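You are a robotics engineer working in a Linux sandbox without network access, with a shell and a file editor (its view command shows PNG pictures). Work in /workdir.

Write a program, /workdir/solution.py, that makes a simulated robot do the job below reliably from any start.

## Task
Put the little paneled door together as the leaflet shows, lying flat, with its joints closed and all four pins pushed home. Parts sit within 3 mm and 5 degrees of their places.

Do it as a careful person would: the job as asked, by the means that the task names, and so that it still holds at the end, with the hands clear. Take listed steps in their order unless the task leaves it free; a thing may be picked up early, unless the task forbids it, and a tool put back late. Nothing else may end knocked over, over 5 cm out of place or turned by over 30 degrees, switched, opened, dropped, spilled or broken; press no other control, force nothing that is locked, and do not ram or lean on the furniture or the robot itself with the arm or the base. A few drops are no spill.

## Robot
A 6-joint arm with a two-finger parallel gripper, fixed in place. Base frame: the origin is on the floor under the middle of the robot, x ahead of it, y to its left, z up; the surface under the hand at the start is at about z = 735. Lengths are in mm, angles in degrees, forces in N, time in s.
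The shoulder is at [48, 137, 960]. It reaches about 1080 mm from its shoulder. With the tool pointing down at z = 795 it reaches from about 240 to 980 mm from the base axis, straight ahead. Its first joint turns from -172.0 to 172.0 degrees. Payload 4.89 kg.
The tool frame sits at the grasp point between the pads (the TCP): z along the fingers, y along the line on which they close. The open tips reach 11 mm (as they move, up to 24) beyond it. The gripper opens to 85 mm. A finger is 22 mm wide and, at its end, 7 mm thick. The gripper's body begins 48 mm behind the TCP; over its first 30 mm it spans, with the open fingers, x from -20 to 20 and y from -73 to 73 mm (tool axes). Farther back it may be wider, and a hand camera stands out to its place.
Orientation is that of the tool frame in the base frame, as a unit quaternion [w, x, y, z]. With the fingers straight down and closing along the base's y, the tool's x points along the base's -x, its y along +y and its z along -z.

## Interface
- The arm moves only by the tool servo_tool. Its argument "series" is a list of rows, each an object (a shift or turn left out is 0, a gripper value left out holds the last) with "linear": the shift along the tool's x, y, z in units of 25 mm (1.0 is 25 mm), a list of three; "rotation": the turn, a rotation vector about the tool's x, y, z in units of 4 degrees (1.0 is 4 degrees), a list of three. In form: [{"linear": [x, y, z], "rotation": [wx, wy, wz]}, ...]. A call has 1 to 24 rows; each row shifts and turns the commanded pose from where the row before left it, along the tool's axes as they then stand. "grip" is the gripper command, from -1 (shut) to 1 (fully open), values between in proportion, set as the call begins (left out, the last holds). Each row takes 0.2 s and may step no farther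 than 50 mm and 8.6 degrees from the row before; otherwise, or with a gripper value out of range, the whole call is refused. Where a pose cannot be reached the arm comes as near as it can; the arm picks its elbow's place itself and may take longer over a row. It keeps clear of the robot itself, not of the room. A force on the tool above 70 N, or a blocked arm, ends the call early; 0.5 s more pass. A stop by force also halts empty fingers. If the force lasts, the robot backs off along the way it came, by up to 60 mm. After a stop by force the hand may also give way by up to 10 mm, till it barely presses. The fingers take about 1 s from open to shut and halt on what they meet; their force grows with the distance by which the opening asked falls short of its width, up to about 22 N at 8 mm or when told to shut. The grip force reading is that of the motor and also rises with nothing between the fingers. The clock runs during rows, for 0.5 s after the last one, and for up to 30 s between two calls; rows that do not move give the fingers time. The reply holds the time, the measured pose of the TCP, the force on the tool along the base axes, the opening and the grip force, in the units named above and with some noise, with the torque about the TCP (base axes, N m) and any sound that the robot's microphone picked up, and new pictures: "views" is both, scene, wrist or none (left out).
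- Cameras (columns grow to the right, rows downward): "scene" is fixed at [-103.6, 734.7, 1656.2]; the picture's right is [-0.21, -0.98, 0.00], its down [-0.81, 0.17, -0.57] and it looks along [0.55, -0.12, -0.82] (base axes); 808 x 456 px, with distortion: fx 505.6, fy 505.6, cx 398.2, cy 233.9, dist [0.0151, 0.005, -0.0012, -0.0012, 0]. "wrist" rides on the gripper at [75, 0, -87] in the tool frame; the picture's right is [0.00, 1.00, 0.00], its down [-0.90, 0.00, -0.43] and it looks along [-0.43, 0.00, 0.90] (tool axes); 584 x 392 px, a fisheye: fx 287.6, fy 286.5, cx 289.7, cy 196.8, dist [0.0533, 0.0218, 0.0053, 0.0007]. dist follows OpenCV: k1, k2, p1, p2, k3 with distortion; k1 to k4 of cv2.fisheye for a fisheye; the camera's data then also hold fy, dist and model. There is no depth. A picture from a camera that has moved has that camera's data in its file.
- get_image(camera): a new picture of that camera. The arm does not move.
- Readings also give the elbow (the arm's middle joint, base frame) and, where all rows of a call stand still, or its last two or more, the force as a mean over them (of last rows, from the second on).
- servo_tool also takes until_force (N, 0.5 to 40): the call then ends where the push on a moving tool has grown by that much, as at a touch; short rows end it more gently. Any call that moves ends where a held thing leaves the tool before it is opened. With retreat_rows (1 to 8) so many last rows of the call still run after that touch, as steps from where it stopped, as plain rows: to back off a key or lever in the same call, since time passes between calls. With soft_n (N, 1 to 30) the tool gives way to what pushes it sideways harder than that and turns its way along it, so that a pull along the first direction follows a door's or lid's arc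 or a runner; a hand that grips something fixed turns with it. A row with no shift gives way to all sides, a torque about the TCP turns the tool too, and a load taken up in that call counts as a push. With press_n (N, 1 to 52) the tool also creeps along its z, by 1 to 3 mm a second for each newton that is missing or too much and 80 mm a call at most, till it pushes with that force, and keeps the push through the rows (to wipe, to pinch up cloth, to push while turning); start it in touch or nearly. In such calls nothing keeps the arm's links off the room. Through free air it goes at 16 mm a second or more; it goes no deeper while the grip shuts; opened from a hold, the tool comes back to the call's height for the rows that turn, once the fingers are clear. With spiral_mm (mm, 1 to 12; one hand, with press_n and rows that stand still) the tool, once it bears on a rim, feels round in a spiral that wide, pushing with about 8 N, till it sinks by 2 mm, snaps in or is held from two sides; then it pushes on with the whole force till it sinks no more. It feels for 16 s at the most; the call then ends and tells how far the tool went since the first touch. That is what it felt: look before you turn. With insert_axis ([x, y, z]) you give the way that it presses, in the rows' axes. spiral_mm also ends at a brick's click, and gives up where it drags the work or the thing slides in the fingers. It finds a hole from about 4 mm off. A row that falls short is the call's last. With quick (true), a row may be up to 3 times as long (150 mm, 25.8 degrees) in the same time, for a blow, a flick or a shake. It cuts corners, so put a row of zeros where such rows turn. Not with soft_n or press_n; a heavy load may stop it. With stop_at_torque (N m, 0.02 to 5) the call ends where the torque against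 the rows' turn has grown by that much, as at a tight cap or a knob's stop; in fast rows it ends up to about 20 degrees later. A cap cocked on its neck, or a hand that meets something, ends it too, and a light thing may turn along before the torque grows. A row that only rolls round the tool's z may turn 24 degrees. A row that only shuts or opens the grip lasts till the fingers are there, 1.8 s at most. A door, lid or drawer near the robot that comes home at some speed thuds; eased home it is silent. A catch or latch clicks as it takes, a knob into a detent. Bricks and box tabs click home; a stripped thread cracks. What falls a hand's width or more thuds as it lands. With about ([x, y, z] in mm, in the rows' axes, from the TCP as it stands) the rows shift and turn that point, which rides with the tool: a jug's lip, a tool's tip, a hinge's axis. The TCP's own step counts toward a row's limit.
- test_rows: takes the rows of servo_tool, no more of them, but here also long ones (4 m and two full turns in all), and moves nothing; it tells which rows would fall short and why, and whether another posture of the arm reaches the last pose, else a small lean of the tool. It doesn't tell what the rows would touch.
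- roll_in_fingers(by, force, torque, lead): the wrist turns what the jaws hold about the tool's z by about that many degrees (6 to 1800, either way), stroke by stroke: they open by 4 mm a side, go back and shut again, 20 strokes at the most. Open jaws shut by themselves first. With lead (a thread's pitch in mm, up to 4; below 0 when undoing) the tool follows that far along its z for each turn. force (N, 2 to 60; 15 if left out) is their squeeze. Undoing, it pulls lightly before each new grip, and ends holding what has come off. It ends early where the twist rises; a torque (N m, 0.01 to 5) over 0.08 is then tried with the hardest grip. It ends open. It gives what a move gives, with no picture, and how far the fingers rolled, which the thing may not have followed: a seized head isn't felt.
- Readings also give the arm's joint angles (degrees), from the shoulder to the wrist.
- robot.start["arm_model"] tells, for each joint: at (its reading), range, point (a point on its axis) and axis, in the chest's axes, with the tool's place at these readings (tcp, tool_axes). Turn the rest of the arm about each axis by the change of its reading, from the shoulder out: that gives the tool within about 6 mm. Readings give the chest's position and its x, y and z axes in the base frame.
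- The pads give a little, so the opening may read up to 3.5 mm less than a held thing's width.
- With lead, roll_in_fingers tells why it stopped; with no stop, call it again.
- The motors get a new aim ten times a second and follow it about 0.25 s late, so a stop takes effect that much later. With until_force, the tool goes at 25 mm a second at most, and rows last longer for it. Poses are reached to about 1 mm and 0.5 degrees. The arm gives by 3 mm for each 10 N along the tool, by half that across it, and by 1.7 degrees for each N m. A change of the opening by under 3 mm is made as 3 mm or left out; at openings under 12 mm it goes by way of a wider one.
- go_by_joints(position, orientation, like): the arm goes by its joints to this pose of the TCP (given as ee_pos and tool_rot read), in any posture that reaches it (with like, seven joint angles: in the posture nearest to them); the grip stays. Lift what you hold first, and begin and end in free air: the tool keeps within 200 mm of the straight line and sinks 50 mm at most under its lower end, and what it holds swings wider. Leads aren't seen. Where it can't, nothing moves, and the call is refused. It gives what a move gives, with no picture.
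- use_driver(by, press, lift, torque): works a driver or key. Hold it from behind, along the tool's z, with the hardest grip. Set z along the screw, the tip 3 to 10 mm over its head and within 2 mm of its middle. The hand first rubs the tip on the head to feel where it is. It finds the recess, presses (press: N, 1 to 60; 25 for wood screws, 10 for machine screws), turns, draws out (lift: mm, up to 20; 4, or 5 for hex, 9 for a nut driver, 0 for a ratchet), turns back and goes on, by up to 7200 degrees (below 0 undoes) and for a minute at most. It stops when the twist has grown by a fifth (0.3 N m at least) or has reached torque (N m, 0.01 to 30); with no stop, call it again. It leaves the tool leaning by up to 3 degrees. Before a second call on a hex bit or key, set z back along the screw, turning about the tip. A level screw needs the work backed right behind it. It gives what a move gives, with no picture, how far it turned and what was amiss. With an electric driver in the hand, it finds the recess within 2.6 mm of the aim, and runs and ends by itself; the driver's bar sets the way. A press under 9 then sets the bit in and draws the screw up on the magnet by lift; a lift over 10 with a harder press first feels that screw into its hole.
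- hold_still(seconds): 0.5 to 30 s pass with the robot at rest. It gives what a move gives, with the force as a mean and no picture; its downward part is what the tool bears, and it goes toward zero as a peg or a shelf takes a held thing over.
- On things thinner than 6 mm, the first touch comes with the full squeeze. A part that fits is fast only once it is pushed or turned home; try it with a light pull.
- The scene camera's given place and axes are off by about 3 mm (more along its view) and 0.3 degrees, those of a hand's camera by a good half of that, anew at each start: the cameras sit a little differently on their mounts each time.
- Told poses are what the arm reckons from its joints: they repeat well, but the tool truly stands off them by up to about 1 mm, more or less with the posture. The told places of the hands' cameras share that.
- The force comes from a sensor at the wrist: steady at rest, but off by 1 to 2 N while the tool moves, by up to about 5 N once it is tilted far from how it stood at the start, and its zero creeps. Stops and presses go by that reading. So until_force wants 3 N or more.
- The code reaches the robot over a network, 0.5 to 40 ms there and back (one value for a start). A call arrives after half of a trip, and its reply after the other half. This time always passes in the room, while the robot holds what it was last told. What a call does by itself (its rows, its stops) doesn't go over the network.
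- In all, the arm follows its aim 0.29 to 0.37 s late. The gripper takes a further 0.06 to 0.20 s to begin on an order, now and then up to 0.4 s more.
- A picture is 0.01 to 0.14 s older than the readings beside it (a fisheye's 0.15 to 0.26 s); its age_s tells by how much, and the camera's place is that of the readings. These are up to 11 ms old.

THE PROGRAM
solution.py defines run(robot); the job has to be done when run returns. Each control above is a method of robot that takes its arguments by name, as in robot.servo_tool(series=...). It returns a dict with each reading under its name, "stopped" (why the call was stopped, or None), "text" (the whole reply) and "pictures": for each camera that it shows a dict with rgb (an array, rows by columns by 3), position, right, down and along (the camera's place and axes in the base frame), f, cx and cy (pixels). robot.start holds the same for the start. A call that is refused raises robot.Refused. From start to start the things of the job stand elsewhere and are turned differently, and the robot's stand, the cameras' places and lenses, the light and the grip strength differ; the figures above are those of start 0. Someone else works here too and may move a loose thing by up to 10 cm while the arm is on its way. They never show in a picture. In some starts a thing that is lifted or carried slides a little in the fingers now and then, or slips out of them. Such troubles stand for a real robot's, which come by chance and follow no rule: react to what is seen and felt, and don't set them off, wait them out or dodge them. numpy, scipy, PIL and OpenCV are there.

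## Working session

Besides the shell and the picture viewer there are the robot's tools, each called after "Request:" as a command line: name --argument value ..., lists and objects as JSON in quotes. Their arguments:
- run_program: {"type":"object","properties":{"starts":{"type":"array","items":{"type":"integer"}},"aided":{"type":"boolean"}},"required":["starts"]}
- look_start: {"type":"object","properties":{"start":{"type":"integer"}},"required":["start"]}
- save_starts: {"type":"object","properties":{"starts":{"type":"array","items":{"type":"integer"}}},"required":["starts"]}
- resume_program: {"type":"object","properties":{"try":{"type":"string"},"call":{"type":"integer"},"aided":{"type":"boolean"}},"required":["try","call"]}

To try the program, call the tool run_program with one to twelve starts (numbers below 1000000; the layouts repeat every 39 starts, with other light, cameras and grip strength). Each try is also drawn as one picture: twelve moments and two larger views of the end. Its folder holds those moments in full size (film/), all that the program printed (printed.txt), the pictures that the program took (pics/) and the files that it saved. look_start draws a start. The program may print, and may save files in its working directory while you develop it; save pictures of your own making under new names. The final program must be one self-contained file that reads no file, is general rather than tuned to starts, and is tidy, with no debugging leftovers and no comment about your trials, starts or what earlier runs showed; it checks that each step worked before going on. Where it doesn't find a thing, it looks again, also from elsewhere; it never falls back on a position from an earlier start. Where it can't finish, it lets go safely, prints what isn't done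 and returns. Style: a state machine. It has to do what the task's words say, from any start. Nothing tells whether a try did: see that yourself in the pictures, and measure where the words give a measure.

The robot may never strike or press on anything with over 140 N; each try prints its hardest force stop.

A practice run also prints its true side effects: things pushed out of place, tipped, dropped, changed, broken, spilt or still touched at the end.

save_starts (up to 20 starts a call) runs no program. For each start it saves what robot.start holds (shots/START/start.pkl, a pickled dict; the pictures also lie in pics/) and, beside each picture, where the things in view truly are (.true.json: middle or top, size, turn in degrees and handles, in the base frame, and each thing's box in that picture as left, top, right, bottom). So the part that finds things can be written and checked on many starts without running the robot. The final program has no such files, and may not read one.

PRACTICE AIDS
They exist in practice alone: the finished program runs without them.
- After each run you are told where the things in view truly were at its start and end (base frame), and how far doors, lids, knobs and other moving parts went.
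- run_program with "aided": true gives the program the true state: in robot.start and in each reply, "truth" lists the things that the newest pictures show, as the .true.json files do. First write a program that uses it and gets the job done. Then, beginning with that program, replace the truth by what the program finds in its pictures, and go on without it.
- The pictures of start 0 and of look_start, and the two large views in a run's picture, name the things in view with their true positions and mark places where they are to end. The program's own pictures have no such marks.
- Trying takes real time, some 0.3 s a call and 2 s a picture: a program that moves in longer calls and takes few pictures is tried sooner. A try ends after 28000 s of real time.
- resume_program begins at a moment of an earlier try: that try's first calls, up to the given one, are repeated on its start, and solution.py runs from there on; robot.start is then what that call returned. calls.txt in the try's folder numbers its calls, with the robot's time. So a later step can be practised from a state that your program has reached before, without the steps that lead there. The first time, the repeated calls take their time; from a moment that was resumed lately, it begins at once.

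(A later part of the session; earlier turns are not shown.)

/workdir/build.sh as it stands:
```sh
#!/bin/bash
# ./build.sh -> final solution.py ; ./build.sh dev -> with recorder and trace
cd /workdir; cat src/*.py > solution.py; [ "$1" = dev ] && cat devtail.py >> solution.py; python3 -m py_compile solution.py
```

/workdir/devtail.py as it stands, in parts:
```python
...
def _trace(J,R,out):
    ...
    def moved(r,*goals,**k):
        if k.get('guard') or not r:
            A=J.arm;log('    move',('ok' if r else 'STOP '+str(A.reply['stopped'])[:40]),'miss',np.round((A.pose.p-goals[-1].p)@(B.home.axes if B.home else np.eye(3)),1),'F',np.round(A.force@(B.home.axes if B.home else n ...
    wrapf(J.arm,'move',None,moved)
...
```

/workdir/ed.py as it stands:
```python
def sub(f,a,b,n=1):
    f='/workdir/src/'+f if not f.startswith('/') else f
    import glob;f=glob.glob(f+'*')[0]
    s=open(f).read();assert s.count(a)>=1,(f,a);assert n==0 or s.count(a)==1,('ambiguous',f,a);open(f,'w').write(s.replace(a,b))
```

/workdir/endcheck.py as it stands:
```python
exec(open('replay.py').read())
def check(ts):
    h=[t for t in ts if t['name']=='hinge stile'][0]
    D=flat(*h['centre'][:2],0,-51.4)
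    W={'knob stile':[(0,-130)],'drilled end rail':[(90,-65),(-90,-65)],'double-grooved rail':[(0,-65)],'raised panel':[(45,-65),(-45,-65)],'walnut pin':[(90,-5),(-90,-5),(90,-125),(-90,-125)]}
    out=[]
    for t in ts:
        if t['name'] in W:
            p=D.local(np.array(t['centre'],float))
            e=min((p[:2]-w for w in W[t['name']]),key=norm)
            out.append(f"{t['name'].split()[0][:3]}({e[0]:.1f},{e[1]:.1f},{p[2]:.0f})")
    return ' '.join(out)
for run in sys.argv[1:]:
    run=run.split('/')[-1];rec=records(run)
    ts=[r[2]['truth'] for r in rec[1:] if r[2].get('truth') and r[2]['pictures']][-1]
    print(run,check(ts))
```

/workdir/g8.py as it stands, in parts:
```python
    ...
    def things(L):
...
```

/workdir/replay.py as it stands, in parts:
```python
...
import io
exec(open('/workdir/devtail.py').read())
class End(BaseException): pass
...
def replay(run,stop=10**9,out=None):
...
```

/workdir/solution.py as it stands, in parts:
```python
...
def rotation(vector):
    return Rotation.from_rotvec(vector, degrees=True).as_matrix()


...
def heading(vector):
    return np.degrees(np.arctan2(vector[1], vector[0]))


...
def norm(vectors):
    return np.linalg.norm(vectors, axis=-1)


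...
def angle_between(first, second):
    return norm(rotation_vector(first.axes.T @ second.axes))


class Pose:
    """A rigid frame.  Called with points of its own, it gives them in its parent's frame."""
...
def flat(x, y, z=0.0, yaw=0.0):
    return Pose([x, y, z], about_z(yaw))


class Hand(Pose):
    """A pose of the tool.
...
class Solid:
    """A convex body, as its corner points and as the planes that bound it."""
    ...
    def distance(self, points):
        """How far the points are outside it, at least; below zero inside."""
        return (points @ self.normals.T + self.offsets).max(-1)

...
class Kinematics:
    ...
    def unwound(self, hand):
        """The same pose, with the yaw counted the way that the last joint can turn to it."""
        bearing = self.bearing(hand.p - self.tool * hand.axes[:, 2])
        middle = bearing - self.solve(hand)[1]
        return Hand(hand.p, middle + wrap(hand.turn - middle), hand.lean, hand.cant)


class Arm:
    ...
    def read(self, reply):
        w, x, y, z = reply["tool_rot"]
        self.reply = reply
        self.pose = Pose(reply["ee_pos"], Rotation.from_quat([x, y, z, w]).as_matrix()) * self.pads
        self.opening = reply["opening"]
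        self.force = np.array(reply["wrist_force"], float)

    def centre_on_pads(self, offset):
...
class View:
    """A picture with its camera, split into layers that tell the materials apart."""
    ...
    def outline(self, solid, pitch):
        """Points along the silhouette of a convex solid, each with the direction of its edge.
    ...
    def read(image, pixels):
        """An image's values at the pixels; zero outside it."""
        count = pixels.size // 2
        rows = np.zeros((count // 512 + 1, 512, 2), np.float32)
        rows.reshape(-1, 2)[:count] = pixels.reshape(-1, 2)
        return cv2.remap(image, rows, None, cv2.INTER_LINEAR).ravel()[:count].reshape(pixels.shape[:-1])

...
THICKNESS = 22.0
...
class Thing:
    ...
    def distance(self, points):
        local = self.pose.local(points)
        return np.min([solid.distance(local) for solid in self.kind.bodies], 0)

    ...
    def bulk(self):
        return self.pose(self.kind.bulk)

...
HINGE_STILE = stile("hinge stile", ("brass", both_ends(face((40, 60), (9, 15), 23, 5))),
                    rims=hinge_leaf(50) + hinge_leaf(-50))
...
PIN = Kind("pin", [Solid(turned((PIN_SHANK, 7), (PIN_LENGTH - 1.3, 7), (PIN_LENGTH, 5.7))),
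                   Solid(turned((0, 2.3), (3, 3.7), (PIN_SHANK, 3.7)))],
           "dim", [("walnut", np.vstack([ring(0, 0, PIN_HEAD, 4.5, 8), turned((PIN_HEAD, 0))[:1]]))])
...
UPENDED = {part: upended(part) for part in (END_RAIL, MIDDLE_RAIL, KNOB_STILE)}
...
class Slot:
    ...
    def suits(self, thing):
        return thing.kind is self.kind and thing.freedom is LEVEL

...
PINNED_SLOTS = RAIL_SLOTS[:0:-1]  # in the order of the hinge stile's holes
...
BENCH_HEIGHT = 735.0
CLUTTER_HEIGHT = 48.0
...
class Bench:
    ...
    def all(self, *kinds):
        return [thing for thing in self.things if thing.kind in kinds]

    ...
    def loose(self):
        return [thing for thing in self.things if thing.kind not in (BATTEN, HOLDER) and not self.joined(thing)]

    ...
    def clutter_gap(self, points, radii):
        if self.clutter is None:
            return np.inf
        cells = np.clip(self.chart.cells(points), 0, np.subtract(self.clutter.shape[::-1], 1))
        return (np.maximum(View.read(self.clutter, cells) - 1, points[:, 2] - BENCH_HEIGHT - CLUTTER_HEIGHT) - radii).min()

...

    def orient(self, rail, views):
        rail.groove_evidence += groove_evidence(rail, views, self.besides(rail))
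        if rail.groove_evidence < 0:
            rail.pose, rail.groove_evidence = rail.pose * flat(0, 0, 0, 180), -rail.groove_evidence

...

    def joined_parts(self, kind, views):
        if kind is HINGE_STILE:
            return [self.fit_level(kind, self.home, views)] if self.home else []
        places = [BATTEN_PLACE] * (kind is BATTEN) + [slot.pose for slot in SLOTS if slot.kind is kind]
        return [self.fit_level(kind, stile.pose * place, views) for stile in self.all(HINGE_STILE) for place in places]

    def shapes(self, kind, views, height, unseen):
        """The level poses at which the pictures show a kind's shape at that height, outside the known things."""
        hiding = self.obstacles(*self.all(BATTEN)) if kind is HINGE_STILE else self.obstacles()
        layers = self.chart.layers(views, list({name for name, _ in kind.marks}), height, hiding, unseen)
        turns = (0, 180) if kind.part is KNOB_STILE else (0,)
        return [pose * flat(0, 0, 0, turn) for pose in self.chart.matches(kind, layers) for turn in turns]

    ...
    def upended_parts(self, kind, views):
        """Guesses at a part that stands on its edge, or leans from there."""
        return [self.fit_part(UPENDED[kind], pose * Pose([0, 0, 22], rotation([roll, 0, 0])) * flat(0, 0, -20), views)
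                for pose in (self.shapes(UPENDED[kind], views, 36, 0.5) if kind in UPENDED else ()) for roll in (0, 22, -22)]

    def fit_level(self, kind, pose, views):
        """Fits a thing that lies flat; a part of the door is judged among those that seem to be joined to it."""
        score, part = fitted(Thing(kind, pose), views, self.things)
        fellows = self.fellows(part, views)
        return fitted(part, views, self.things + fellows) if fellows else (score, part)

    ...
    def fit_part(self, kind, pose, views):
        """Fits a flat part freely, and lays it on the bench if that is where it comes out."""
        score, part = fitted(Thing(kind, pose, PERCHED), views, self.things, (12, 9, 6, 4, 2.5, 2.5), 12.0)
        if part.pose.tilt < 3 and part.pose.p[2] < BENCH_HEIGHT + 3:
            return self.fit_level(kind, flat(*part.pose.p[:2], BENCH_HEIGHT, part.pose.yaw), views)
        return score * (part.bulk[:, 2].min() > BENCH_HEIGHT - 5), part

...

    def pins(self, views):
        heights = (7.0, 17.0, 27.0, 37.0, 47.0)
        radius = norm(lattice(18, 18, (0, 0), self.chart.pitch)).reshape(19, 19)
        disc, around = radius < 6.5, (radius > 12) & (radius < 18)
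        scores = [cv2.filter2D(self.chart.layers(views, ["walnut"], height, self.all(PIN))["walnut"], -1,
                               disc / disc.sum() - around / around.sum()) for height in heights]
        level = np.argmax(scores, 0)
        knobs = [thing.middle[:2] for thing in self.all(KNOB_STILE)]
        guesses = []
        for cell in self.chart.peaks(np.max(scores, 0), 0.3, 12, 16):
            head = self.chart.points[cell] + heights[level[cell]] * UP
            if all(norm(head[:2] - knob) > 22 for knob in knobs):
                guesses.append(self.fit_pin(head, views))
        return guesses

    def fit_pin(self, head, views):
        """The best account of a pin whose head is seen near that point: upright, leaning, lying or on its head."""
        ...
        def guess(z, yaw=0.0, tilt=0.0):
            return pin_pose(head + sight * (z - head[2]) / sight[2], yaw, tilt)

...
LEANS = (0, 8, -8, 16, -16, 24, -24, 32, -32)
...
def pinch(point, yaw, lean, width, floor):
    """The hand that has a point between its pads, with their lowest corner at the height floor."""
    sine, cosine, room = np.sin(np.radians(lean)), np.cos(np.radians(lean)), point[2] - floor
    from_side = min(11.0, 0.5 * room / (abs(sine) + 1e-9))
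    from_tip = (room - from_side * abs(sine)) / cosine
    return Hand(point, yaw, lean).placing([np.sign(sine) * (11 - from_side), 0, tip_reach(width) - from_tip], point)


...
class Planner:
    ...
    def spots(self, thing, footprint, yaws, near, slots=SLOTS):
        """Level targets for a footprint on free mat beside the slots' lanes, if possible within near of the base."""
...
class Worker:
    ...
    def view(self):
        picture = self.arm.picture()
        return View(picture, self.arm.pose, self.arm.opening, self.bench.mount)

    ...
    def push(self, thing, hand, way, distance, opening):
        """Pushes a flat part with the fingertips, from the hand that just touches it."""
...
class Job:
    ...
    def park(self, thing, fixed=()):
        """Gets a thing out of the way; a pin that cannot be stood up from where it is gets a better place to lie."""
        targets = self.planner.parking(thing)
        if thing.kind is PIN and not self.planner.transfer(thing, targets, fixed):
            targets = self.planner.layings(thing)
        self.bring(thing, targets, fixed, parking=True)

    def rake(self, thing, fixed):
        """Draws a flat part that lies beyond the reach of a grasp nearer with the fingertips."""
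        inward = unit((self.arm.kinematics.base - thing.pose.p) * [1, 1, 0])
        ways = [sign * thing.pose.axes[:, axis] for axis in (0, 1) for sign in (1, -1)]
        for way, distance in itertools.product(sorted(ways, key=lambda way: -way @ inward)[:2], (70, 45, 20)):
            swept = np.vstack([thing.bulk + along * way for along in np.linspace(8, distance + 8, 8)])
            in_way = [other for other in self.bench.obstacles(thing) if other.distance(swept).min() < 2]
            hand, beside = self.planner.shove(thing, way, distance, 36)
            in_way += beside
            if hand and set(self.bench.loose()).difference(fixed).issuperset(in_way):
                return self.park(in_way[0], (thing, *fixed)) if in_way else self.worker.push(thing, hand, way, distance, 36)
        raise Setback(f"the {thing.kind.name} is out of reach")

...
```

Request:
run_program --starts '[201,207,210,213]' --aided true

```text
start 201: the program ran to its end; ended at 817 s after 384 calls; force stops 0; side effects: none; picture: runs/043_start201/film.png
truly, at the start (base frame, mm): knob stile middle [635.0, -185.0, 756.0], turned 120.0 degrees; drilled end rail middle [604.0, 124.0, 746.0], turned -32.0 degrees; drilled end rail middle [811.0, -325.0, 746.0], turned 168.0 degrees; double-grooved rail middle [953.0, -155.0, 746.0], turned 32.0 degrees; raised panel middle [694.0, 278.0, 746.0], turned -95.0 degrees; raised panel middle [763.0, -111.0, 746.0], turned 145.0 degrees; walnut pin middle [527.0, 261.0, 751.0], turned 86.0 degrees; walnut pin middle [427.0, 135.0, 751.0], turned 94.0 degrees; walnut pin middle [690.0, 106.0, 751.0], turned -130.0 degrees; walnut pin middle [609.0, -24.0, 751.0], turned -39.0 degrees; cherry sample middle [395.0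, 290.0, 743.0], turned -55.0 degrees; oak sample middle [445.0, 387.0, 743.0], turned -46.0 degrees; brown mailer right inner wall middle [301.0, 338.0, 736.0], turned to -0.0 degrees (shut 90.0, open 0.0); brown mailer right wall top middle [283.0, 361.0, 736.0], turned to -0.0 degrees (shut 90.0, open 0.0); brown mailer right back ear middle [320.0, 438.0, 736.0], turned to 0.0 degrees (shut 90.0, open 0.0); brown mailer right outer wall middle [265.0, 384.0, 736.0], turned to -0.0 degrees (shut 90.0, open 0.0)
truly, at the end (base frame, mm): knob stile middle [690.0, -72.0, 756.0], turned 129.0 degrees; drilled end rail middle [685.0, 39.0, 746.0], turned -51.0 degrees; drilled end rail middle [797.0, -102.0, 746.0], turned 129.0 degrees; double-grooved rail middle [741.0, -31.0, 746.0], turned 129.0 degrees; raised panel middle [714.0, 4.0, 746.0], turned -52.0 degrees; raised panel middle [769.0, -66.0, 746.0], turned 129.0 degrees; walnut pin middle [732.0, 76.0, 753.0], turned 110.0 degrees; walnut pin middle [750.0, -140.0, 753.0], turned 132.0 degrees; walnut pin middle [637.0, 1.0, 753.0], turned -84.0 degrees; walnut pin middle [844.0, -64.0, 753.0], turned -19.0 degrees; hinge stile middle [792.0, 9.0, 746.0], turned -51.0 degrees; pin holder middle [480.0, 38.0, 750.0], turned -51.0 degrees; leaflet middle [952.0, 97.0, 868.0], turned -53.0 degrees
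truly, parts that move: brown mailer right inner wall turns from 90 (shut) to 0 (open) degrees: -0 at the start, -0 to -0 on the way, -0 at the end; brown mailer right wall top turns from 90 (shut) to 0 (open) degrees: -0 at the start, -0 to -0 on the way, -0 at the end; brown mailer right back ear turns from 90 (shut) to 0 (open) degrees: 0 at the start, 0 to 0 on the way, 0 at the end; brown mailer right outer wall turns from 90 (shut) to 0 (open) degrees: -0 at the start, -0 to -0 on the way, -0 at the end; brown mailer right lid wing turns from 90 (shut) to 0 (open) degrees: 0 at the start, 0 to 0 on the way, 0 at the end
While sliding in the two panels: the fingers do not get hold of the knob stile.
The door is put together.

start 207: the program ran to its end; ended at 741 s after 378 calls; force stops 0; side effects: none; picture: runs/043_start207/film.png
truly, at the start (base frame, mm): knob stile middle [467.0, 603.0, 756.0], turned 83.0 degrees; drilled end rail middle [424.0, 799.0, 746.0], turned -33.0 degrees; drilled end rail middle [697.0, 558.0, 746.0], turned 137.0 degrees; double-grooved rail middle [724.0, 396.0, 746.0], turned 127.0 degrees; raised panel middle [394.0, 964.0, 746.0], turned 138.0 degrees; raised panel middle [559.0, 423.0, 746.0], turned 177.0 degrees; walnut pin middle [418.0, 416.0, 751.0], turned 59.0 degrees; walnut pin middle [372.0, 858.0, 751.0], turned -35.0 degrees; walnut pin middle [226.0, 798.0, 751.0], turned -124.0 degrees; walnut pin middle [313.0, 964.0, 751.0], turned 33.0 degrees; pin holder middle [268.0, 745.0, 750.0], turned -51.0 degrees
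truly, at the end (base frame, mm): knob stile middle [478.0, 635.0, 756.0], turned 129.0 degrees; drilled end rail middle [472.0, 747.0, 746.0], turned -51.0 degrees; drilled end rail middle [585.0, 605.0, 746.0], turned 129.0 degrees; double-grooved rail middle [529.0, 676.0, 746.0], turned 129.0 degrees; raised panel middle [501.0, 712.0, 746.0], turned 129.0 degrees; raised panel middle [558.0, 640.0, 746.0], turned 128.0 degrees; walnut pin middle [632.0, 643.0, 753.0], turned 69.0 degrees; walnut pin middle [519.0, 784.0, 753.0], turned -57.0 degrees; walnut pin middle [426.0, 709.0, 753.0], turned 163.0 degrees; walnut pin middle [538.0, 568.0, 753.0], turned 10.0 degrees; hinge stile middle [579.0, 717.0, 746.0], turned -51.0 degrees; pin holder middle [268.0, 745.0, 750.0], turned -51.0 degrees; leaflet middle [739.0, 845.0, 868.0], turned -51.0 degrees
truly, parts that move: brown mailer right inner wall turns from 90 (shut) to 0 (open) degrees: -0 at the start, -0 to -0 on the way, -0 at the end; brown mailer right wall top turns from 90 (shut) to 0 (open) degrees: -0 at the start, -0 to -0 on the way, -0 at the end; brown mailer right outer wall turns from 90 (shut) to 0 (open) degrees: -0 at the start, -0 to -0 on the way, -0 at the end; brown mailer right lid wing turns from 90 (shut) to 0 (open) degrees: 0 at the start, 0 to 0 on the way, 0 at the end; brown mailer right back ear turns from 90 (shut) to 0 (open) degrees: 0 at the start, 0 to 0 on the way, 0 at the end
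While fitting the three rails: the fingers do not get hold of the middle rail.
While sliding in the two panels: a move ended early (stopped in row 4: the held thing left the tool; the commanded pose is now the measured one).
While fitting the knob stile: a move ended early (stopped in row 7: the held thing left the tool; the commanded pose is now the measured one).
The door is put together.

start 210: the program crashed; ended at 0 s after 0 calls; force stops 0; side effects: none; picture: runs/043_start210/film.png
truly, at the start (base frame, mm): knob stile middle [359.0, 575.0, 756.0], turned -60.0 degrees; drilled end rail middle [359.0, 822.0, 746.0], turned -45.0 degrees; drilled end rail middle [602.0, 384.0, 746.0], turned 114.0 degrees; double-grooved rail middle [506.0, 586.0, 746.0], turned 26.0 degrees; raised panel middle [229.0, 878.0, 746.0], turned 13.0 degrees; raised panel middle [700.0, 523.0, 746.0], turned -125.0 degrees; walnut pin middle [143.0, 809.0, 751.0], turned -1.0 degrees; walnut pin middle [193.0, 787.0, 751.0], turned 144.0 degrees; walnut pin middle [210.0, 638.0, 751.0], turned -121.0 degrees; walnut pin middle [422.0, 950.0, 751.0], turned 71.0 degrees
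truly, at the end (base frame, mm): knob stile middle [359.0, 575.0, 756.0], turned -60.0 degrees; drilled end rail middle [359.0, 822.0, 746.0], turned -45.0 degrees; drilled end rail middle [602.0, 384.0, 746.0], turned 114.0 degrees; double-grooved rail middle [506.0, 586.0, 746.0], turned 26.0 degrees; raised panel middle [229.0, 878.0, 746.0], turned 13.0 degrees; raised panel middle [700.0, 523.0, 746.0], turned -125.0 degrees; walnut pin middle [143.0, 809.0, 751.0], turned -1.0 degrees; walnut pin middle [193.0, 787.0, 751.0], turned 144.0 degrees; walnut pin middle [210.0, 638.0, 751.0], turned -121.0 degrees; walnut pin middle [422.0, 950.0, 751.0], turned 71.0 degrees
Traceback (most recent call last):
  File "solution.py", line 2349, in run
    R=_Rec(robot);J=Job(R);W=J.worker;rng=np.random.default_rng(int(robot.start['ee_pos'][0]*10));g=W.glance;state={'second':False}
                                          ~~~~~~~~~~~~~~~~~~~~~^^^^^^^^^^^^^^^^^^^^^^^^^^^^^^^^^^
  File "numpy/random/_generator.pyx", line 5082, in numpy.random._generator.default_rng
  File "numpy/random/_pcg64.pyx", line 123, in numpy.random._pcg64.PCG64.__init__
  File "numpy/random/bit_generator.pyx", line 535, in numpy.random.bit_generator.BitGenerator.__init__
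  File "numpy/random/bit_generator.pyx", line 315, in numpy.random.bit_generator.SeedSequence.__init__
  File "numpy/random/bit_generator.pyx", line 389, in numpy.random.bit_generator.SeedSequence.get_assembled_entropy
  File "numpy/random/bit_generator.pyx", line 140, in numpy.random.bit_generator._coerce_to_uint32_array
  File "numpy/random/bit_generator.pyx", line 70, in numpy.random.bit_generator._int_to_uint32_array
ValueError: expected non-negative integer

start 213: the program ran to its end; ended at 744 s after 369 calls; force stops 0; side effects: none; picture: runs/043_start213/film.png
truly, at the start (base frame, mm): knob stile middle [609.0, 459.0, 756.0], turned -145.0 degrees; drilled end rail middle [516.0, 603.0, 746.0], turned -32.0 degrees; drilled end rail middle [838.0, 324.0, 746.0], turned -45.0 degrees; double-grooved rail middle [786.0, 462.0, 746.0], turned -32.0 degrees; raised panel middle [550.0, 778.0, 746.0], turned -35.0 degrees; raised panel middle [629.0, 343.0, 746.0], turned 128.0 degrees; walnut pin middle [433.0, 520.0, 751.0], turned -105.0 degrees; walnut pin middle [561.0, 558.0, 751.0], turned 63.0 degrees; walnut pin middle [336.0, 569.0, 751.0], turned -55.0 degrees; walnut pin middle [511.0, 477.0, 751.0], turned 63.0 degrees
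truly, at the end (base frame, mm): knob stile middle [583.0, 529.0, 756.0], turned 129.0 degrees; drilled end rail middle [578.0, 641.0, 746.0], turned -51.0 degrees; drilled end rail middle [690.0, 500.0, 746.0], turned 129.0 degrees; double-grooved rail middle [634.0, 570.0, 746.0], turned -51.0 degrees; raised panel middle [608.0, 605.0, 746.0], turned -52.0 degrees; raised panel middle [663.0, 535.0, 746.0], turned 129.0 degrees; walnut pin middle [531.0, 602.0, 753.0], turned -117.0 degrees; walnut pin middle [625.0, 678.0, 753.0], turned 50.0 degrees; walnut pin middle [644.0, 462.0, 753.0], turned -61.0 degrees; walnut pin middle [737.0, 537.0, 753.0], turned 71.0 degrees; hinge stile middle [685.0, 611.0, 746.0], turned -51.0 degrees; pin holder middle [374.0, 639.0, 750.0], turned -52.0 degrees; leaflet middle [920.0, 636.0, 868.0], turned -51.0 degrees
truly, parts that move: brown mailer right inner wall turns from 90 (shut) to 0 (open) degrees: -0 at the start, -0 to -0 on the way, -0 at the end; brown mailer right wall top turns from 90 (shut) to 0 (open) degrees: -0 at the start, -0 to -0 on the way, -0 at the end
While fitting the three rails: a move ended early (stopped in row 4: the held thing left the tool; the commanded pose is now the measured one).
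While sliding in the two panels: a move ended early (stopped in row 17: the held thing left the tool; the commanded pose is now the measured one).
The door is put together.
```

```bash
cd /workdir; export OMP_NUM_THREADS=1 OPENBLAS_NUM_THREADS=1; grep -h SECOND runs/043_*/trace.txt | cut -c1-150 | awk '{n++; if ($0 !~ /doubt \[\]/) bad++} END {print n, "second looks;", bad+0, "left in doubt"}'; grep -h SECOND runs/043_start201/trace.txt | cut -c1-150; python3 endcheck.py runs/043_start2{01,07,13}; grep -B5 -A1 "do not get hold" runs/043_*/trace.txt | cut -c19-200; grep -A14 "SURVEY" runs/043_start201/trace.txt | grep knob; grep -A14 "SURVEY" runs/043_start207/trace.txt | grep "middle" | head -3
```

```text
44 second looks; 0 left in doubt
 31   92s   SECOND [219. -66. 136.] lean0 ['panel(218.7,-65.3,-14.5d) L1.00 err[0.9,0.0,0.0d]'] doubt []
 36  106s   SECOND [246. -15. 128.] lean-20 ['middle rail(230.3,23.8,173.5d) L1.00 err[0.7,-1.1,-0.1d]'] doubt []
 52  141s   SECOND [  90. -104.  136.] lean0 ['end rail(90.9,-104.7,90.0d) L1.00 err[1.8,-1.2,-0.5d]'] doubt []
 78  194s   SECOND [   0. -104.  136.] lean0 ['middle rail(1.0,-104.9,-90.2d) L1.00 err[0.8,-0.4,0.3d]'] doubt []
 92  224s   SECOND [  99. -235.  128.] lean-20 ['knob stile(56.9,-243.5,171.7d) L1.00 err[1.7,-0.8,0.2d]'] doubt []
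123  284s   SECOND [-178. -204.  128.] lean-20 ['pin holder(-214.9,-225.8,0.3d) L1.00 err[0.9,-0.7,-0.2d]'] doubt []
139  314s   SECOND [ -88. -104.  136.] lean0 ['end rail(-87.5,-104.3,-89.6d) L1.00 err[1.3,-0.4,-0.1d]'] doubt []
151  338s   SECOND [-89. -65. 136.] lean0 ['end rail(-88.6,-64.7,-90.0d) L1.00 err[1.3,-1.3,-0.5d] SET'] doubt []
155  349s   SECOND [-193. -248.  162.] lean0 ['pin(-192.6,-248.1,z9.0,t0) L1.00 err[1.6,-1.9,z-1.0]'] doubt []
180  404s   SECOND [-360.  -50.  151.] lean0 ['pin(-360.6,-50.3,z0.0,t0) L1.00 err[0.5,-0.7,z0.0]'] doubt []
224  498s   SECOND [128. -43. 128.] lean-20 ['end rail(91.2,-65.5,89.7d) L1.00 err[0.8,-0.5,0.2d] SET'] doubt []
237  524s   SECOND [ 227. -207.  136.] lean0 ['knob stile(227.0,-207.9,-135.4d) L1.00 err[1.5,-1.1,0.1d]'] doubt []
252  556s   SECOND [  47. -198.  136.] lean0 ['panel(47.7,-199.3,90.0d) L1.00 err[1.1,-0.6,0.5d]'] doubt []
256  565s   SECOND [  84. -176.  128.] lean-20 ['panel(47.6,-199.1,89.9d) L1.00 err[1.1,-0.3,0.4d]'] doubt []
268  586s   SECOND [-62. -31. 128.] lean-20 ['end rail(-88.4,-65.2,-90.0d) L1.00 err[1.3,-0.3,0.5d] SET'] doubt []
292  636s   SECOND [  -6. -175.  128.] lean-20 ['panel(-41.9,-197.9,89.8d) L1.00 err[1.3,-0.3,0.3d]'] doubt []
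324  695s   SECOND [ 39. -43. 128.] lean-20 ['middle rail(1.9,-65.2,-89.8d) L1.00 err[0.5,-0.8,-0.3d] SET'] doubt []
328  704s   SECOND [   2. -170.  136.] lean0 ['knob stile(2.4,-171.0,179.9d) L0.99 err[1.1,-0.5,0.4d]'] doubt []
043_start201 kno(-0.3,-0.2,756) dri(-0.2,0.1,746) dri(-0.1,-0.3,746) dou(-0.6,0.2,746) rai(0.2,0.9,746) rai(-0.7,0.2,746) wal(0.2,-0.1,753) wal(0.2,-0.8,753) wal(-0.4,-1.1,753) wal(-0.5,0.1,753)
043_start207 kno(1.1,-0.1,756) dri(-0.2,0.1,746) dri(1.3,-0.2,746) dou(0.8,0.3,746) rai(0.2,0.9,746) rai(2.1,0.5,746) wal(0.9,0.3,753) wal(0.2,-0.1,753) wal(0.8,0.4,753) wal(0.9,-0.0,753)
043_start213 kno(0.4,-0.9,756) dri(-0.2,0.1,746) dri(-0.1,-0.3,746) dou(0.2,-0.4,746) rai(1.7,1.1,746) rai(0.7,0.4,746) wal(1.0,-1.0,753) wal(0.2,-0.1,753) wal(0.9,-0.0,753) wal(0.3,-0.5,753)
trace.txt-197  438s     move STOP stopped in row 8: the force on the tool  miss [0.6 0.3 9.3] F [0. 0. 2.] op0.0
trace.txt-199  440s CARRY knob stile(56.3,-243.0,171.8d) L- err[1.2,-0.3,0.3d] turn-23 lean0 op42 cost1 -> (226,-208)
trace.txt-201  445s   look knob stile(56.8,-243.6,171.7d) L1.00 err[1.7,-1.0,0.2d]
trace.txt-203  450s     move ok miss [ 0.2 -0.2  0.1] F [ 1.  1. -0.] op41.8
trace.txt-204  451s     grip 0.0 32N
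trace.txt:204  451s SETBACK the fingers do not get hold of the knob stile @ ['park', 'bring', 'carry', 'take']
trace.txt-220  483s SURVEY mount [ 1.97  1.72 -3.61  0.03 -0.07  0.04] pads -0.46

trace.txt- 82  175s   look end rail(89.6,-64.3,89.9d) L1.00 err[0.6,0.6,0.4d] SET
trace.txt- 82  175s CARRY middle rail(342.0,-85.8,89.1d) L0.98 err[1.5,0.4,0.6d] turn89 lean0 op50 cost14 -> (-1,-104)
trace.txt- 84  178s   look middle rail(341.2,-85.7,88.9d) L1.00 err[0.7,0.6,0.4d]
trace.txt- 86  182s     move ok miss [ 0.3  0.1 -0.2] F [-0.  0.  0.] op50.4
trace.txt- 87  184s     grip 0.0 20N
trace.txt: 87  184s SETBACK the fingers do not get hold of the middle rail @ ['fit_parts', 'bring', 'carry', 'take']
trace.txt-103  213s SURVEY mount [ 0.62  1.75 -0.32 -0.19 -0.05 -0.08] pads -0.34
 17   33s       knob stile(56.4,-243.1,171.7d) L1.00 err[1.3,-0.5,0.2d] 
220  483s       knob stile(116.7,-268.5,171.7d) L0.98 err[1.1,-0.7,0.2d] 
220  483s CARRY knob stile(116.7,-268.5,171.7d) L0.98 err[1.1,-0.7,0.2d] turn-23 lean0 op42 cost1 -> (228,-210)
 17   31s       middle rail(341.7,-85.8,88.8d) L1.00 err[1.2,0.4,0.3d] 
103  213s       middle rail(354.5,2.8,88.3d) L0.98 err[1.2,0.8,-0.2d] 
103  213s CARRY middle rail(354.5,2.8,88.3d) L0.98 err[1.2,0.8,-0.2d] turn88 lean0 op60 cost0 -> (-1,-104)
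```

```bash
cd /workdir; export OMP_NUM_THREADS=1 OPENBLAS_NUM_THREADS=1; ./build.sh; cat src/10_geometry.py src/45_door.py; awk 'length>120 {print FILENAME": "FNR": "length}' src/*.py | wc -l; python3 -m pyflakes solution.py 2>&1 | head; grep -n "open(\|pickle\|truth\|np.load\|imread\|imwrite" solution.py
```

```text
"""Puts the paneled door together in the order of its leaflet.

Lengths are in mm, angles in degrees, forces in N.  The door's frame sits under the middle of
the hinge stile: x along the stile, y towards the batten behind it, z up from the bench.
"""
import collections
import contextlib
import enum
import functools
import itertools

import cv2
import numpy as np
from scipy.spatial import ConvexHull
from scipy.spatial.transform import Rotation


class Setback(Exception):
    """A step did not go as meant; the state machine looks again and tries anew."""


class NoVantage(Setback):
    """The hand's camera cannot get a view of a spot."""


# ----------------------------------------------------------------------------------------------
# Geometry
# ----------------------------------------------------------------------------------------------

UP = np.array([0.0, 0.0, 1.0])


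def rotation(vector):
    return Rotation.from_rotvec(vector, degrees=True).as_matrix()


def rotation_vector(matrix):
    return Rotation.from_matrix(matrix).as_rotvec(degrees=True)


def about_z(angle):
    c, s = np.cos(np.radians(angle)), np.sin(np.radians(angle))
    return np.array([[c, -s, 0.0], [s, c, 0.0], [0.0, 0.0, 1.0]])


def heading(vector):
    return np.degrees(np.arctan2(vector[1], vector[0]))


def wrap(angle, period=360.0):
    return (angle + period / 2) % period - period / 2


def norm(vectors):
    return np.linalg.norm(vectors, axis=-1)


def unit(vectors):
    return vectors / (norm(vectors)[..., None] + 1e-12)


def angle_between(first, second):
    return norm(rotation_vector(first.axes.T @ second.axes))


class Pose:
    """A rigid frame.  Called with points of its own, it gives them in its parent's frame."""

    def __init__(self, p, axes=None):
        self.p = np.array(p, float)
        self.axes = np.eye(3) if axes is None else axes

    def __call__(self, points):
        return np.asarray(points, float) @ self.axes.T + self.p

    def __mul__(self, other):
        return Pose(self(other.p), self.axes @ other.axes)

    def local(self, points):
        return (np.asarray(points, float) - self.p) @ self.axes

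    def inverse(self):
        return Pose(-self.p @ self.axes, self.axes.T)

    def nudged(self, step):
        """Shifted by step[:3] and turned by step[3:], both along its own axes."""
        return self * Pose(step[:3], rotation(step[3:]))

    @property
    def yaw(self):
        return heading(self.axes[:, 0])

    @property
    def tilt(self):
        return np.degrees(np.arccos(np.clip(self.axes[2, 2], -1.0, 1.0)))


def flat(x, y, z=0.0, yaw=0.0):
    return Pose([x, y, z], about_z(yaw))


class Hand(Pose):
    """A pose of the tool.

    With no lean the fingers point down and the camera looks out towards yaw; a positive lean
    swings the fingertips out that way too.  cant is the slope of the closing line.
    """

    def __init__(self, p, yaw, lean=0.0, cant=0.0):
        c, s = np.cos(np.radians(lean)), np.sin(np.radians(lean))
        axes = np.array([[-c, 0.0, s], [0.0, 1.0, 0.0], [-s, 0.0, -c]])
        super().__init__(p, about_z(yaw) @ (rotation([cant, 0, 0]) @ axes if cant else axes))
        self.turn, self.lean, self.cant = yaw, lean, cant

    def shifted(self, by):
        return Hand(self.p + by, self.turn, self.lean, self.cant)

    def backed(self, distance):
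        return self.shifted(-distance * self.axes[:, 2])

    def placing(self, point, target):
        """The same attitude, with a point of the tool's frame at the target."""
        return self.shifted(target - self(point))

    def at_height(self, z):
        return self.shifted((z - self.p[2]) * UP)

    def carried(self, source, target):
        """Where the hand is once the thing it holds has gone from one level pose to another."""
        turn = target.yaw - source.yaw
        return Hand(target.p + about_z(turn) @ (self.p - source.p), self.turn + turn, self.lean)


def box(x, y, z):
    """The corners of a box; each argument is a range, or a half width about zero."""
    spans = [s if isinstance(s, tuple) else (-s, s) for s in (x, y, z)]
    return np.array(list(itertools.product(*spans)), float)


def ring(x, y, z, radius, count=20):
    angles = np.linspace(0, 2 * np.pi, count, endpoint=False)
    return np.stack([x + radius * np.cos(angles), y + radius * np.sin(angles), np.full(count, z)], 1)


def turned(*profile):
    """Points round a turned body on the z axis, from (height, radius) pairs."""
    return np.vstack([ring(0, 0, z, radius) for z, radius in profile])


def lattice(x, y, z, pitch):
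    """Points that fill a box, given as for box()."""
    spans = [s if isinstance(s, tuple) else (-s, s) for s in (x, y, z)]
    ticks = [np.linspace(a, b, int(np.ceil(abs(b - a) / pitch)) + 1) for a, b in spans]
    return np.stack(np.meshgrid(*ticks, indexing="ij"), -1).reshape(-1, 3)


class Solid:
    """A convex body, as its corner points and as the planes that bound it."""

    def __init__(self, *points):
        self.points = np.vstack(points)
        planes = np.unique(ConvexHull(self.points).equations.round(5), axis=0)
        self.normals, self.offsets = planes[:, :3], planes[:, 3]

    def distance(self, points):
        """How far the points are outside it, at least; below zero inside."""
        return (points @ self.normals.T + self.offsets).max(-1)

    def entry(self, eye, points):
        """Where the lines from eye through the points enter it (1 is at the point), or infinity."""
        rate = (points - eye) @ self.normals.T
        rate[abs(rate) < 1e-9] = 1e-9
        at = -(self.normals @ eye + self.offsets) / rate
        first = np.where(rate < 0, at, -np.inf).max(-1)
        return np.where(first < np.where(rate >= 0, at, np.inf).min(-1), first, np.inf)


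# ----------------------------------------------------------------------------------------------
# The door
# ----------------------------------------------------------------------------------------------

class Slot:
    """The place of a flat part in the door; the part slides into it along the door's y.

    It is laid down run_up short of its place, slid in the fingers, and pushed with the fingertips
    over the last push_length.  lane is the half width that the part and the fingers need.
    """

    def __init__(self, kind, x, y, yaw, run_up, push_length, lane, play=1.0, side_play=2.4):
        self.kind, self.pose = kind, flat(x, y, 0, yaw)
        self.run_up, self.push_length, self.play, self.side_play = run_up, push_length, play, side_play
        self.half_width, depth, _ = abs(self.pose.axes @ kind.size)
        self.lane = Solid(box((x - lane, x + lane), (y - run_up - depth - 10, y + depth), (-5, 60)))

    def poses(self, door, short=0.0):
        """The poses that the part may have when it is still short of its place by that much."""
        return [door * flat(0, -short) * self.pose * flat(0, 0, 0, turn) for turn in range(0, 360, self.kind.symmetry)]

    def error(self, door, thing):
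        """How far a part is beside its place, short of it, and turned."""
        beside, ahead, _ = door.local(thing.pose.p) - self.pose.p
        return beside, -ahead, wrap(thing.pose.yaw - door.yaw - self.pose.yaw, self.kind.symmetry)

    def nearest(self, door, thing, short):
        """That one of poses() which a part reaches with the least turning."""
        return min(self.poses(door, short), key=lambda pose: abs(wrap(pose.yaw - thing.pose.yaw)))

    def suits(self, thing):
        return thing.kind is self.kind and thing.freedom is LEVEL

    def lined_up(self, door, thing):
        beside, short, turn = self.error(door, thing)
        return self.suits(thing) and abs(beside) < self.side_play + 6 and -5 < short < self.run_up + 12 and abs(turn) < 6

    def seats(self, door, thing, slack=0.0):
        beside, short, turn = self.error(door, thing)
        skew = abs(np.radians(turn)) * self.kind.size[0] * (self.kind.size[0] > 100)
        return (self.suits(thing) and abs(beside) < self.side_play + slack and abs(turn) < 3 + slack
                and -3.0 - slack < short + skew < self.play + slack)


BATTEN_PLACE = flat(0, 32.7)
HINGE_SLOT = Slot(HINGE_STILE, 0, 0, 0, run_up=30, push_length=45, lane=120, play=3.0, side_play=12.0)
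RAIL_SLOTS = [Slot(kind, x, -65, yaw, run_up=40, push_length=0, lane=46)
              for kind, x, yaw in ((MIDDLE_RAIL, 0, 90), (END_RAIL, -90, -90), (END_RAIL, 90, 90))]
PANEL_SLOTS = [Slot(PANEL, x, -65, 90, run_up=132, push_length=76, lane=57, play=1.6, side_play=4.0) for x in (-45, 45)]
KNOB_SLOT = Slot(KNOB_STILE, 0, -130, 180, run_up=43, push_length=0, lane=120, play=1.2)
INNER_SLOTS = RAIL_SLOTS + PANEL_SLOTS
SLOTS = INNER_SLOTS + [KNOB_SLOT]
PINNED_SLOTS = RAIL_SLOTS[:0:-1]  # in the order of the hinge stile's holes
19
python3.13: No module named pyflakes
```

```bash
cd /workdir; cp -r src src_bak_043; awk 'length>120 {print FILENAME":"FNR":"$0}' src/*.py; python3 - <<'E'
import ast,re
s=open('/workdir/solution.py').read();t=ast.parse(s)
names=set()
for n in ast.walk(t):
    if isinstance(n,(ast.FunctionDef,ast.ClassDef)): names.add(n.name)
    if isinstance(n,ast.Name) and isinstance(n.ctx,ast.Store): names.add(n.id)
    if isinstance(n,ast.Attribute) and isinstance(n.ctx,ast.Store): names.add(n.attr)
    if isinstance(n,ast.arg): names.add(n.arg)
print('used once:',[n for n in names if len(re.findall(r'\b'+n+r'\b',s))<2])
loads={n.attr for n in ast.walk(t) if isinstance(n,ast.Attribute) and isinstance(n.ctx,ast.Load)}
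print('attrs never read:',{n.attr for n in ast.walk(t) if isinstance(n,ast.Attribute) and isinstance(n.ctx,ast.Store)}-loads)
for l in ("warm","light","dim","black","blue","dark","wood","pale","any wood","white","walnut","brass","mat","foreign"): print(l,s.count('"'+l+'"'),end='; ')
E
```

```text
src/20_arm.py:25:    return [Hand(start.p + f * (goal.p - start.p), *(first + f * (last - first))) for f in np.arange(1, count + 1) / count]
src/20_arm.py:115:        return self.kinematics.unwound(Hand(self.pose.p, yaw, heading([-x, z]), round(np.degrees(np.arcsin(axes[2, 1])) / 2) * 2))
src/40_things.py:95:    edges = [((x - 14, x + 14), (3.8, 3.8), [1, 0, 0]), ((x + 16,) * 2, (6, 15), [0, 1, 0]), ((x - 16,) * 2, (6, 15), [0, -1, 0])]
src/40_things.py:119:    solids, fittings = ([Solid(turn(solid.points)) for solid in group] for group in (part.solids, part.bodies[len(part.solids):]))
src/40_things.py:169:    curves = [(kind.edge, *view.outline(thing.pose(solid.points), max(3.5 * pixel, 2.0)), False) for solid in kind.solids]
src/45_door.py:38:        return self.suits(thing) and abs(beside) < self.side_play + 6 and -5 < short < self.run_up + 12 and abs(turn) < 6
src/50_bench.py:198:        return (np.maximum(View.read(self.clutter, cells) - 1, points[:, 2] - BENCH_HEIGHT - CLUTTER_HEIGHT) - radii).min()
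src/50_bench.py:256:        pinned = [PINNED_SLOTS[pin.socket[1]] for pin in self.all(PIN) if pin.slot and pin.socket[0].kind is HINGE_STILE]
src/50_bench.py:328:        return [self.fit_level(kind, pose, views) for pose in self.shapes(kind, views, min(kind.size[2], THICKNESS), 0.0)]
src/50_bench.py:340:                for pose in (self.shapes(UPENDED[kind], views, 36, 0.5) if kind in UPENDED else ()) for roll in (0, 22, -22)]
src/50_bench.py:367:        """Things of a kind that the pictures seem to show and that are not yet known, as (likeness, thing), best first."""
src/60_planner.py:120:            near = (lows < thing.bulk[:, 2].max() + 25) & (norm(points - thing.middle) - radii < norm(thing.kind.size) + 25)
src/60_planner.py:165:                    for x in (0, 10, -10, 20, -20, 30, -30) for turn in (0, 180) for lean in LEANS if abs(x) >= beside_knob]
src/60_planner.py:176:            hand = pinch(frame([0, (low + high) / 2, 0]), frame.yaw, lean, high - low, max(BENCH_HEIGHT + 2, frame.p[2] - 5))
src/60_planner.py:234:        way = 0.01 * norm(spots - thing.pose.p) + 0.5 * np.clip(norm(spots[:, :2] - self.kinematics.base[:2]) - near, 0, None)
src/60_planner.py:282:            touching = thing.distance(hand(tips)[None, hand(tips)[:, 2] < BENCH_HEIGHT + 45] - backs[:, None, None] * way)
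src/70_hands.py:75:        score, thing = bench.fit_pin(middle, views) if guess.kind is PIN else bench.fit_part(guess.kind, guess.pose, views)
src/70_hands.py:218:        grasp.held = seen if angle_between(held, seen) > 7 else Pose(seen.p + sight * (sight @ (held.p - seen.p)), held.axes)
src/80_job.py:268:                return self.park(in_way[0], (thing, *fixed)) if in_way else self.worker.push(thing, hand, way, distance, 36)
used once: ['__mul__', '__call__']
attrs never read: {'force'}
warm 8; light 6; dim 2; black 2; blue 2; dark 2; wood 7; pale 2; any wood 2; white 3; walnut 9; brass 4; mat 5; foreign 3; 
```

```bash
cd /workdir; export OMP_NUM_THREADS=1 OPENBLAS_NUM_THREADS=1; cat > /tmp/e.py <<'E'
exec(open('ed.py').read())
sub('20','''    return [Hand(start.p + f * (goal.p - start.p), *(first + f * (last - first))) for f in np.arange(1, count + 1) / count]
''','''    return [Hand(start.p + share * (goal.p - start.p), *(first + share * (last - first)))
            for share in np.arange(1, count + 1) / count]
''')
sub('20','''        return self.kinematics.unwound(Hand(self.pose.p, yaw, heading([-x, z]), round(np.degrees(np.arcsin(axes[2, 1])) / 2) * 2))
''','''        cant = round(np.degrees(np.arcsin(axes[2, 1])) / 2) * 2
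        return self.kinematics.unwound(Hand(self.pose.p, yaw, heading([-x, z]), cant))
''')
sub('20','''        self.force = np.array(reply["wrist_force"], float)
''','')
sub('/workdir/devtail.py','A.force@','np.array(A.reply["wrist_force"])@')
sub('40','''    edges = [((x - 14, x + 14), (3.8, 3.8), [1, 0, 0]), ((x + 16,) * 2, (6, 15), [0, 1, 0]), ((x - 16,) * 2, (6, 15), [0, -1, 0])]
''','''    edges = [((x - 14, x + 14), (3.8, 3.8), [1, 0, 0]),
             ((x + 16, x + 16), (6, 15), [0, 1, 0]),
             ((x - 16, x - 16), (6, 15), [0, -1, 0])]
''')
sub('40','''    solids, fittings = ([Solid(turn(solid.points)) for solid in group] for group in (part.solids, part.bodies[len(part.solids):]))
''','''    bodies = [Solid(turn(solid.points)) for solid in part.bodies]
    solids, fittings = bodies[:len(part.solids)], bodies[len(part.solids):]
''')
sub('40','''    curves = [(kind.edge, *view.outline(thing.pose(solid.points), max(3.5 * pixel, 2.0)), False) for solid in kind.solids]
''','''    pitch = max(3.5 * pixel, 2.0)
    curves = [(kind.edge, *view.outline(thing.pose(solid.points), pitch), False) for solid in kind.solids]
''')
sub('45','''        return self.suits(thing) and abs(beside) < self.side_play + 6 and -5 < short < self.run_up + 12 and abs(turn) < 6
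''','''        return (self.suits(thing) and abs(beside) < self.side_play + 6 and abs(turn) < 6
                and -5 < short < self.run_up + 12)
''')
sub('50','''        if self.clutter is None:
            return np.inf
''','''        """The least gap of the spheres to other people's things."""
        if self.clutter is None:
            return np.inf
''')
sub('50','''        return (np.maximum(View.read(self.clutter, cells) - 1, points[:, 2] - BENCH_HEIGHT - CLUTTER_HEIGHT) - radii).min()
''','''        beside, above = View.read(self.clutter, cells) - 1, points[:, 2] - BENCH_HEIGHT - CLUTTER_HEIGHT
        return (np.maximum(beside, above) - radii).min()
''')
sub('50','''        pinned = [PINNED_SLOTS[pin.socket[1]] for pin in self.all(PIN) if pin.slot and pin.socket[0].kind is HINGE_STILE]
''','''        pinned = [PINNED_SLOTS[pin.socket[1]] for pin in self.all(PIN)
                  if pin.slot and pin.socket[0].kind is HINGE_STILE]
''')
sub('50','''        return [self.fit_level(kind, pose, views) for pose in self.shapes(kind, views, min(kind.size[2], THICKNESS), 0.0)]
''','''        """Guesses at a thing that lies flat on the bench."""
        height = min(kind.size[2], THICKNESS)
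        return [self.fit_level(kind, pose, views) for pose in self.shapes(kind, views, height, 0.0)]
''')
sub('50','''    def joined_parts(self, kind, views):
''','''    def joined_parts(self, kind, views):
        """Guesses at a thing in its place in or behind the door."""
''')
sub('50','''        return [self.fit_part(UPENDED[kind], pose * Pose([0, 0, 22], rotation([roll, 0, 0])) * flat(0, 0, -20), views)
                for pose in (self.shapes(UPENDED[kind], views, 36, 0.5) if kind in UPENDED else ()) for roll in (0, 22, -22)]
''','''        poses = self.shapes(UPENDED[kind], views, 36, 0.5) if kind in UPENDED else ()
        return [self.fit_part(UPENDED[kind], pose * Pose([0, 0, 22], rotation([roll, 0, 0])) * flat(0, 0, -20), views)
                for pose in poses for roll in (0, 22, -22)]
''')
sub('50','''        """Things of a kind that the pictures seem to show and that are not yet known, as (likeness, thing), best first."""''','''        """Unknown things of a kind that the pictures seem to show, as (likeness, thing), best first."""''')
sub('50','''    def pins(self, views):
''','''    def pins(self, views):
        """Guesses at pins, from the round walnut spots at the heights that a head can have."""
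''')
sub('50','''    def orient(self, rail, views):
''','''    def orient(self, rail, views):
        """Turns an end rail's frame round if the pictures show its groove on the other side."""
''')
sub('60','''            near = (lows < thing.bulk[:, 2].max() + 25) & (norm(points - thing.middle) - radii < norm(thing.kind.size) + 25)
''','''            near = lows < thing.bulk[:, 2].max() + 25
            near &= norm(points - thing.middle) - radii < norm(thing.kind.size) + 25
''')
sub('60','''                    for x in (0, 10, -10, 20, -20, 30, -30) for turn in (0, 180) for lean in LEANS if abs(x) >= beside_knob]
''','''                    for x in (0, 10, -10, 20, -20, 30, -30) if abs(x) >= beside_knob
                    for turn in (0, 180) for lean in LEANS]
''')
sub('60','''            hand = pinch(frame([0, (low + high) / 2, 0]), frame.yaw, lean, high - low, max(BENCH_HEIGHT + 2, frame.p[2] - 5))
''','''            floor = max(BENCH_HEIGHT + 2, frame.p[2] - 5)
            hand = pinch(frame([0, (low + high) / 2, 0]), frame.yaw, lean, high - low, floor)
''')
sub('60','''        way = 0.01 * norm(spots - thing.pose.p) + 0.5 * np.clip(norm(spots[:, :2] - self.kinematics.base[:2]) - near, 0, None)
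''','''        too_far = np.clip(norm(spots[:, :2] - self.kinematics.base[:2]) - near, 0, None)
        way = 0.01 * norm(spots - thing.pose.p) + 0.5 * too_far
''')
sub('60','''            touching = thing.distance(hand(tips)[None, hand(tips)[:, 2] < BENCH_HEIGHT + 45] - backs[:, None, None] * way)
''','''            low_tips = hand(tips)[hand(tips)[:, 2] < BENCH_HEIGHT + 45]
            touching = thing.distance(low_tips - backs[:, None, None] * way)
''')
sub('70','''        score, thing = bench.fit_pin(middle, views) if guess.kind is PIN else bench.fit_part(guess.kind, guess.pose, views)
''','''        if guess.kind is PIN:
            score, thing = bench.fit_pin(middle, views)
        else:
            score, thing = bench.fit_part(guess.kind, guess.pose, views)
''')
sub('70','''        grasp.held = seen if angle_between(held, seen) > 7 else Pose(seen.p + sight * (sight @ (held.p - seen.p)), held.axes)
''','''        shifted = Pose(seen.p + sight * (sight @ (held.p - seen.p)), held.axes)
        grasp.held = seen if angle_between(held, seen) > 7 else shifted
''')
sub('80','''            if hand and set(self.bench.loose()).difference(fixed).issuperset(in_way):
                return self.park(in_way[0], (thing, *fixed)) if in_way else self.worker.push(thing, hand, way, distance, 36)
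''','''            if hand and not in_way:
                return self.worker.push(thing, hand, way, distance, 36)
            if hand and set(self.bench.loose()).difference(fixed).issuperset(in_way):
                return self.park(in_way[0], (thing, *fixed))
''')
E
python3 /tmp/e.py && ./build.sh && awk 'length>120' solution.py | wc -l; cat smoke.py; cat dev.py | head -20
```

```text
0
import runpy,os,sys
G={};exec(open('/workdir/replay.py').read(),G)
os.makedirs('/tmp/smoke',exist_ok=True);os.chdir('/tmp/smoke')
R=G['Fake'](sys.argv[1] if len(sys.argv)>1 else '013_start11',int(sys.argv[2]) if len(sys.argv)>2 else 45)
try: runpy.run_path('/workdir/solution.py')['run'](R)
except G['End']: print('smoke ok up to call',R.n)
import pickle,glob,json,sys,time
for _f in sorted(glob.glob('/workdir/src/*.py')): exec(compile(open(_f).read(),_f,'exec'))
np.set_printoptions(linewidth=200,suppress=True,precision=2)
def survey(s):
    d=pickle.load(open(glob.glob(f'/workdir/runs/*_start{s}/survey.pkl')[0],'rb'))
    d['V']=[]
    for v in d['views']:
        V=View(v['pic'],Pose(v['p'],v['axes']),v['opening']);V.rgb=v['pic']['rgb'];d['V'].append(V)
    return d
STARTS=[0,6,8,9,10,12,17,22,23,32,34,37,43,69]
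NAMES={'hinge stile':(HINGE_STILE,0),'knob stile':(KNOB_STILE,0),'drilled end rail':(END_RAIL,-90),'double-grooved rail':(MIDDLE_RAIL,-90),'raised panel':(PANEL,-90),'walnut pin':(PIN,0),'pin holder':(HOLDER,0)}
def true_things(truth):
    out=[]
    for t in truth:
        if t['name'] in NAMES and 'yaw' in t:
            k,a=NAMES[t['name']]
            th=Thing(k,flat(t['centre'][0],t['centre'][1],t['foot_top_z'][0],t['yaw']+a),[0,1] if k is PIN else LEVEL);th.tilt=t['tilt'];th.true=th.pose
            if not any(o.kind is k and norm(o.pose.p-th.pose.p)<5 for o in out): out.append(th)
    return out
def overlay(V,things,sc=2,span=3,flip=True):
```

```bash
cd /workdir; export OMP_NUM_THREADS=1 OPENBLAS_NUM_THREADS=1; cat > strict.py <<'E'
import runpy,os,sys,numpy as np
G={};exec(open('/workdir/replay.py').read(),G)
os.makedirs('/tmp/smoke',exist_ok=True);os.chdir('/tmp/smoke')
F=G['Fake'](sys.argv[1],10**6);worst=[0]
def arr(k): return np.array([r.get('linear',[0]*3)+r.get('rotation',[0]*3) for r in k.get('series',[])])
class R:
    start=F.start;Refused=KeyError
    def __getattr__(s,name):
        def call(**kw):
            if F.n+1<len(F.rec):
                a,b=arr(kw),arr(F.rec[F.n+1][1])
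                d=abs(a-b).max(initial=0) if a.shape==b.shape else 99
                if d>1e-4 and worst[0]<=1e-4: print('first difference at',F.n+1,d)
                worst[0]=max(worst[0],d)
            return getattr(F,name)(**kw)
        return call
try: runpy.run_path('/workdir/solution.py')['run'](R())
except G['End']: print('cut')
print(sys.argv[1],'calls',F.n,'of',len(F.rec)-1,'worst',worst[0])
E
(python3 strict.py 042_start201 > /tmp/a.txt 2>&1 &) ; python3 strict.py 042_start200; sleep 20; cat /tmp/a.txt
```

```text
While fitting the three rails: a move ended early (stopped in row 8: the held thing left the tool; the commanded pose is now the measured one).
While sliding in the two panels: a move ended early (stopped in row 4: the held thing left the tool; the commanded pose is now the measured one).
While fitting the knob stile: a move ended early (stopped in row 13: the held thing left the tool; the commanded pose is now the measured one).
The door is put together.
042_start200 calls 381 of 381 worst 0
While pinning the hinge side: a move ended early (stopped in row 12: the held thing left the tool; the commanded pose is now the measured one).
The door is put together.
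042_start201 calls 342 of 342 worst 0
```

```bash
cd /workdir; rm -rf src_bak_044; cp -r src src_bak_044; md5sum solution.py; tail -3 solution.py
```

```text
0e1972eb22b0a13f7bc2e518c206708f  solution.py

def run(robot):
    Job(robot).run()
```

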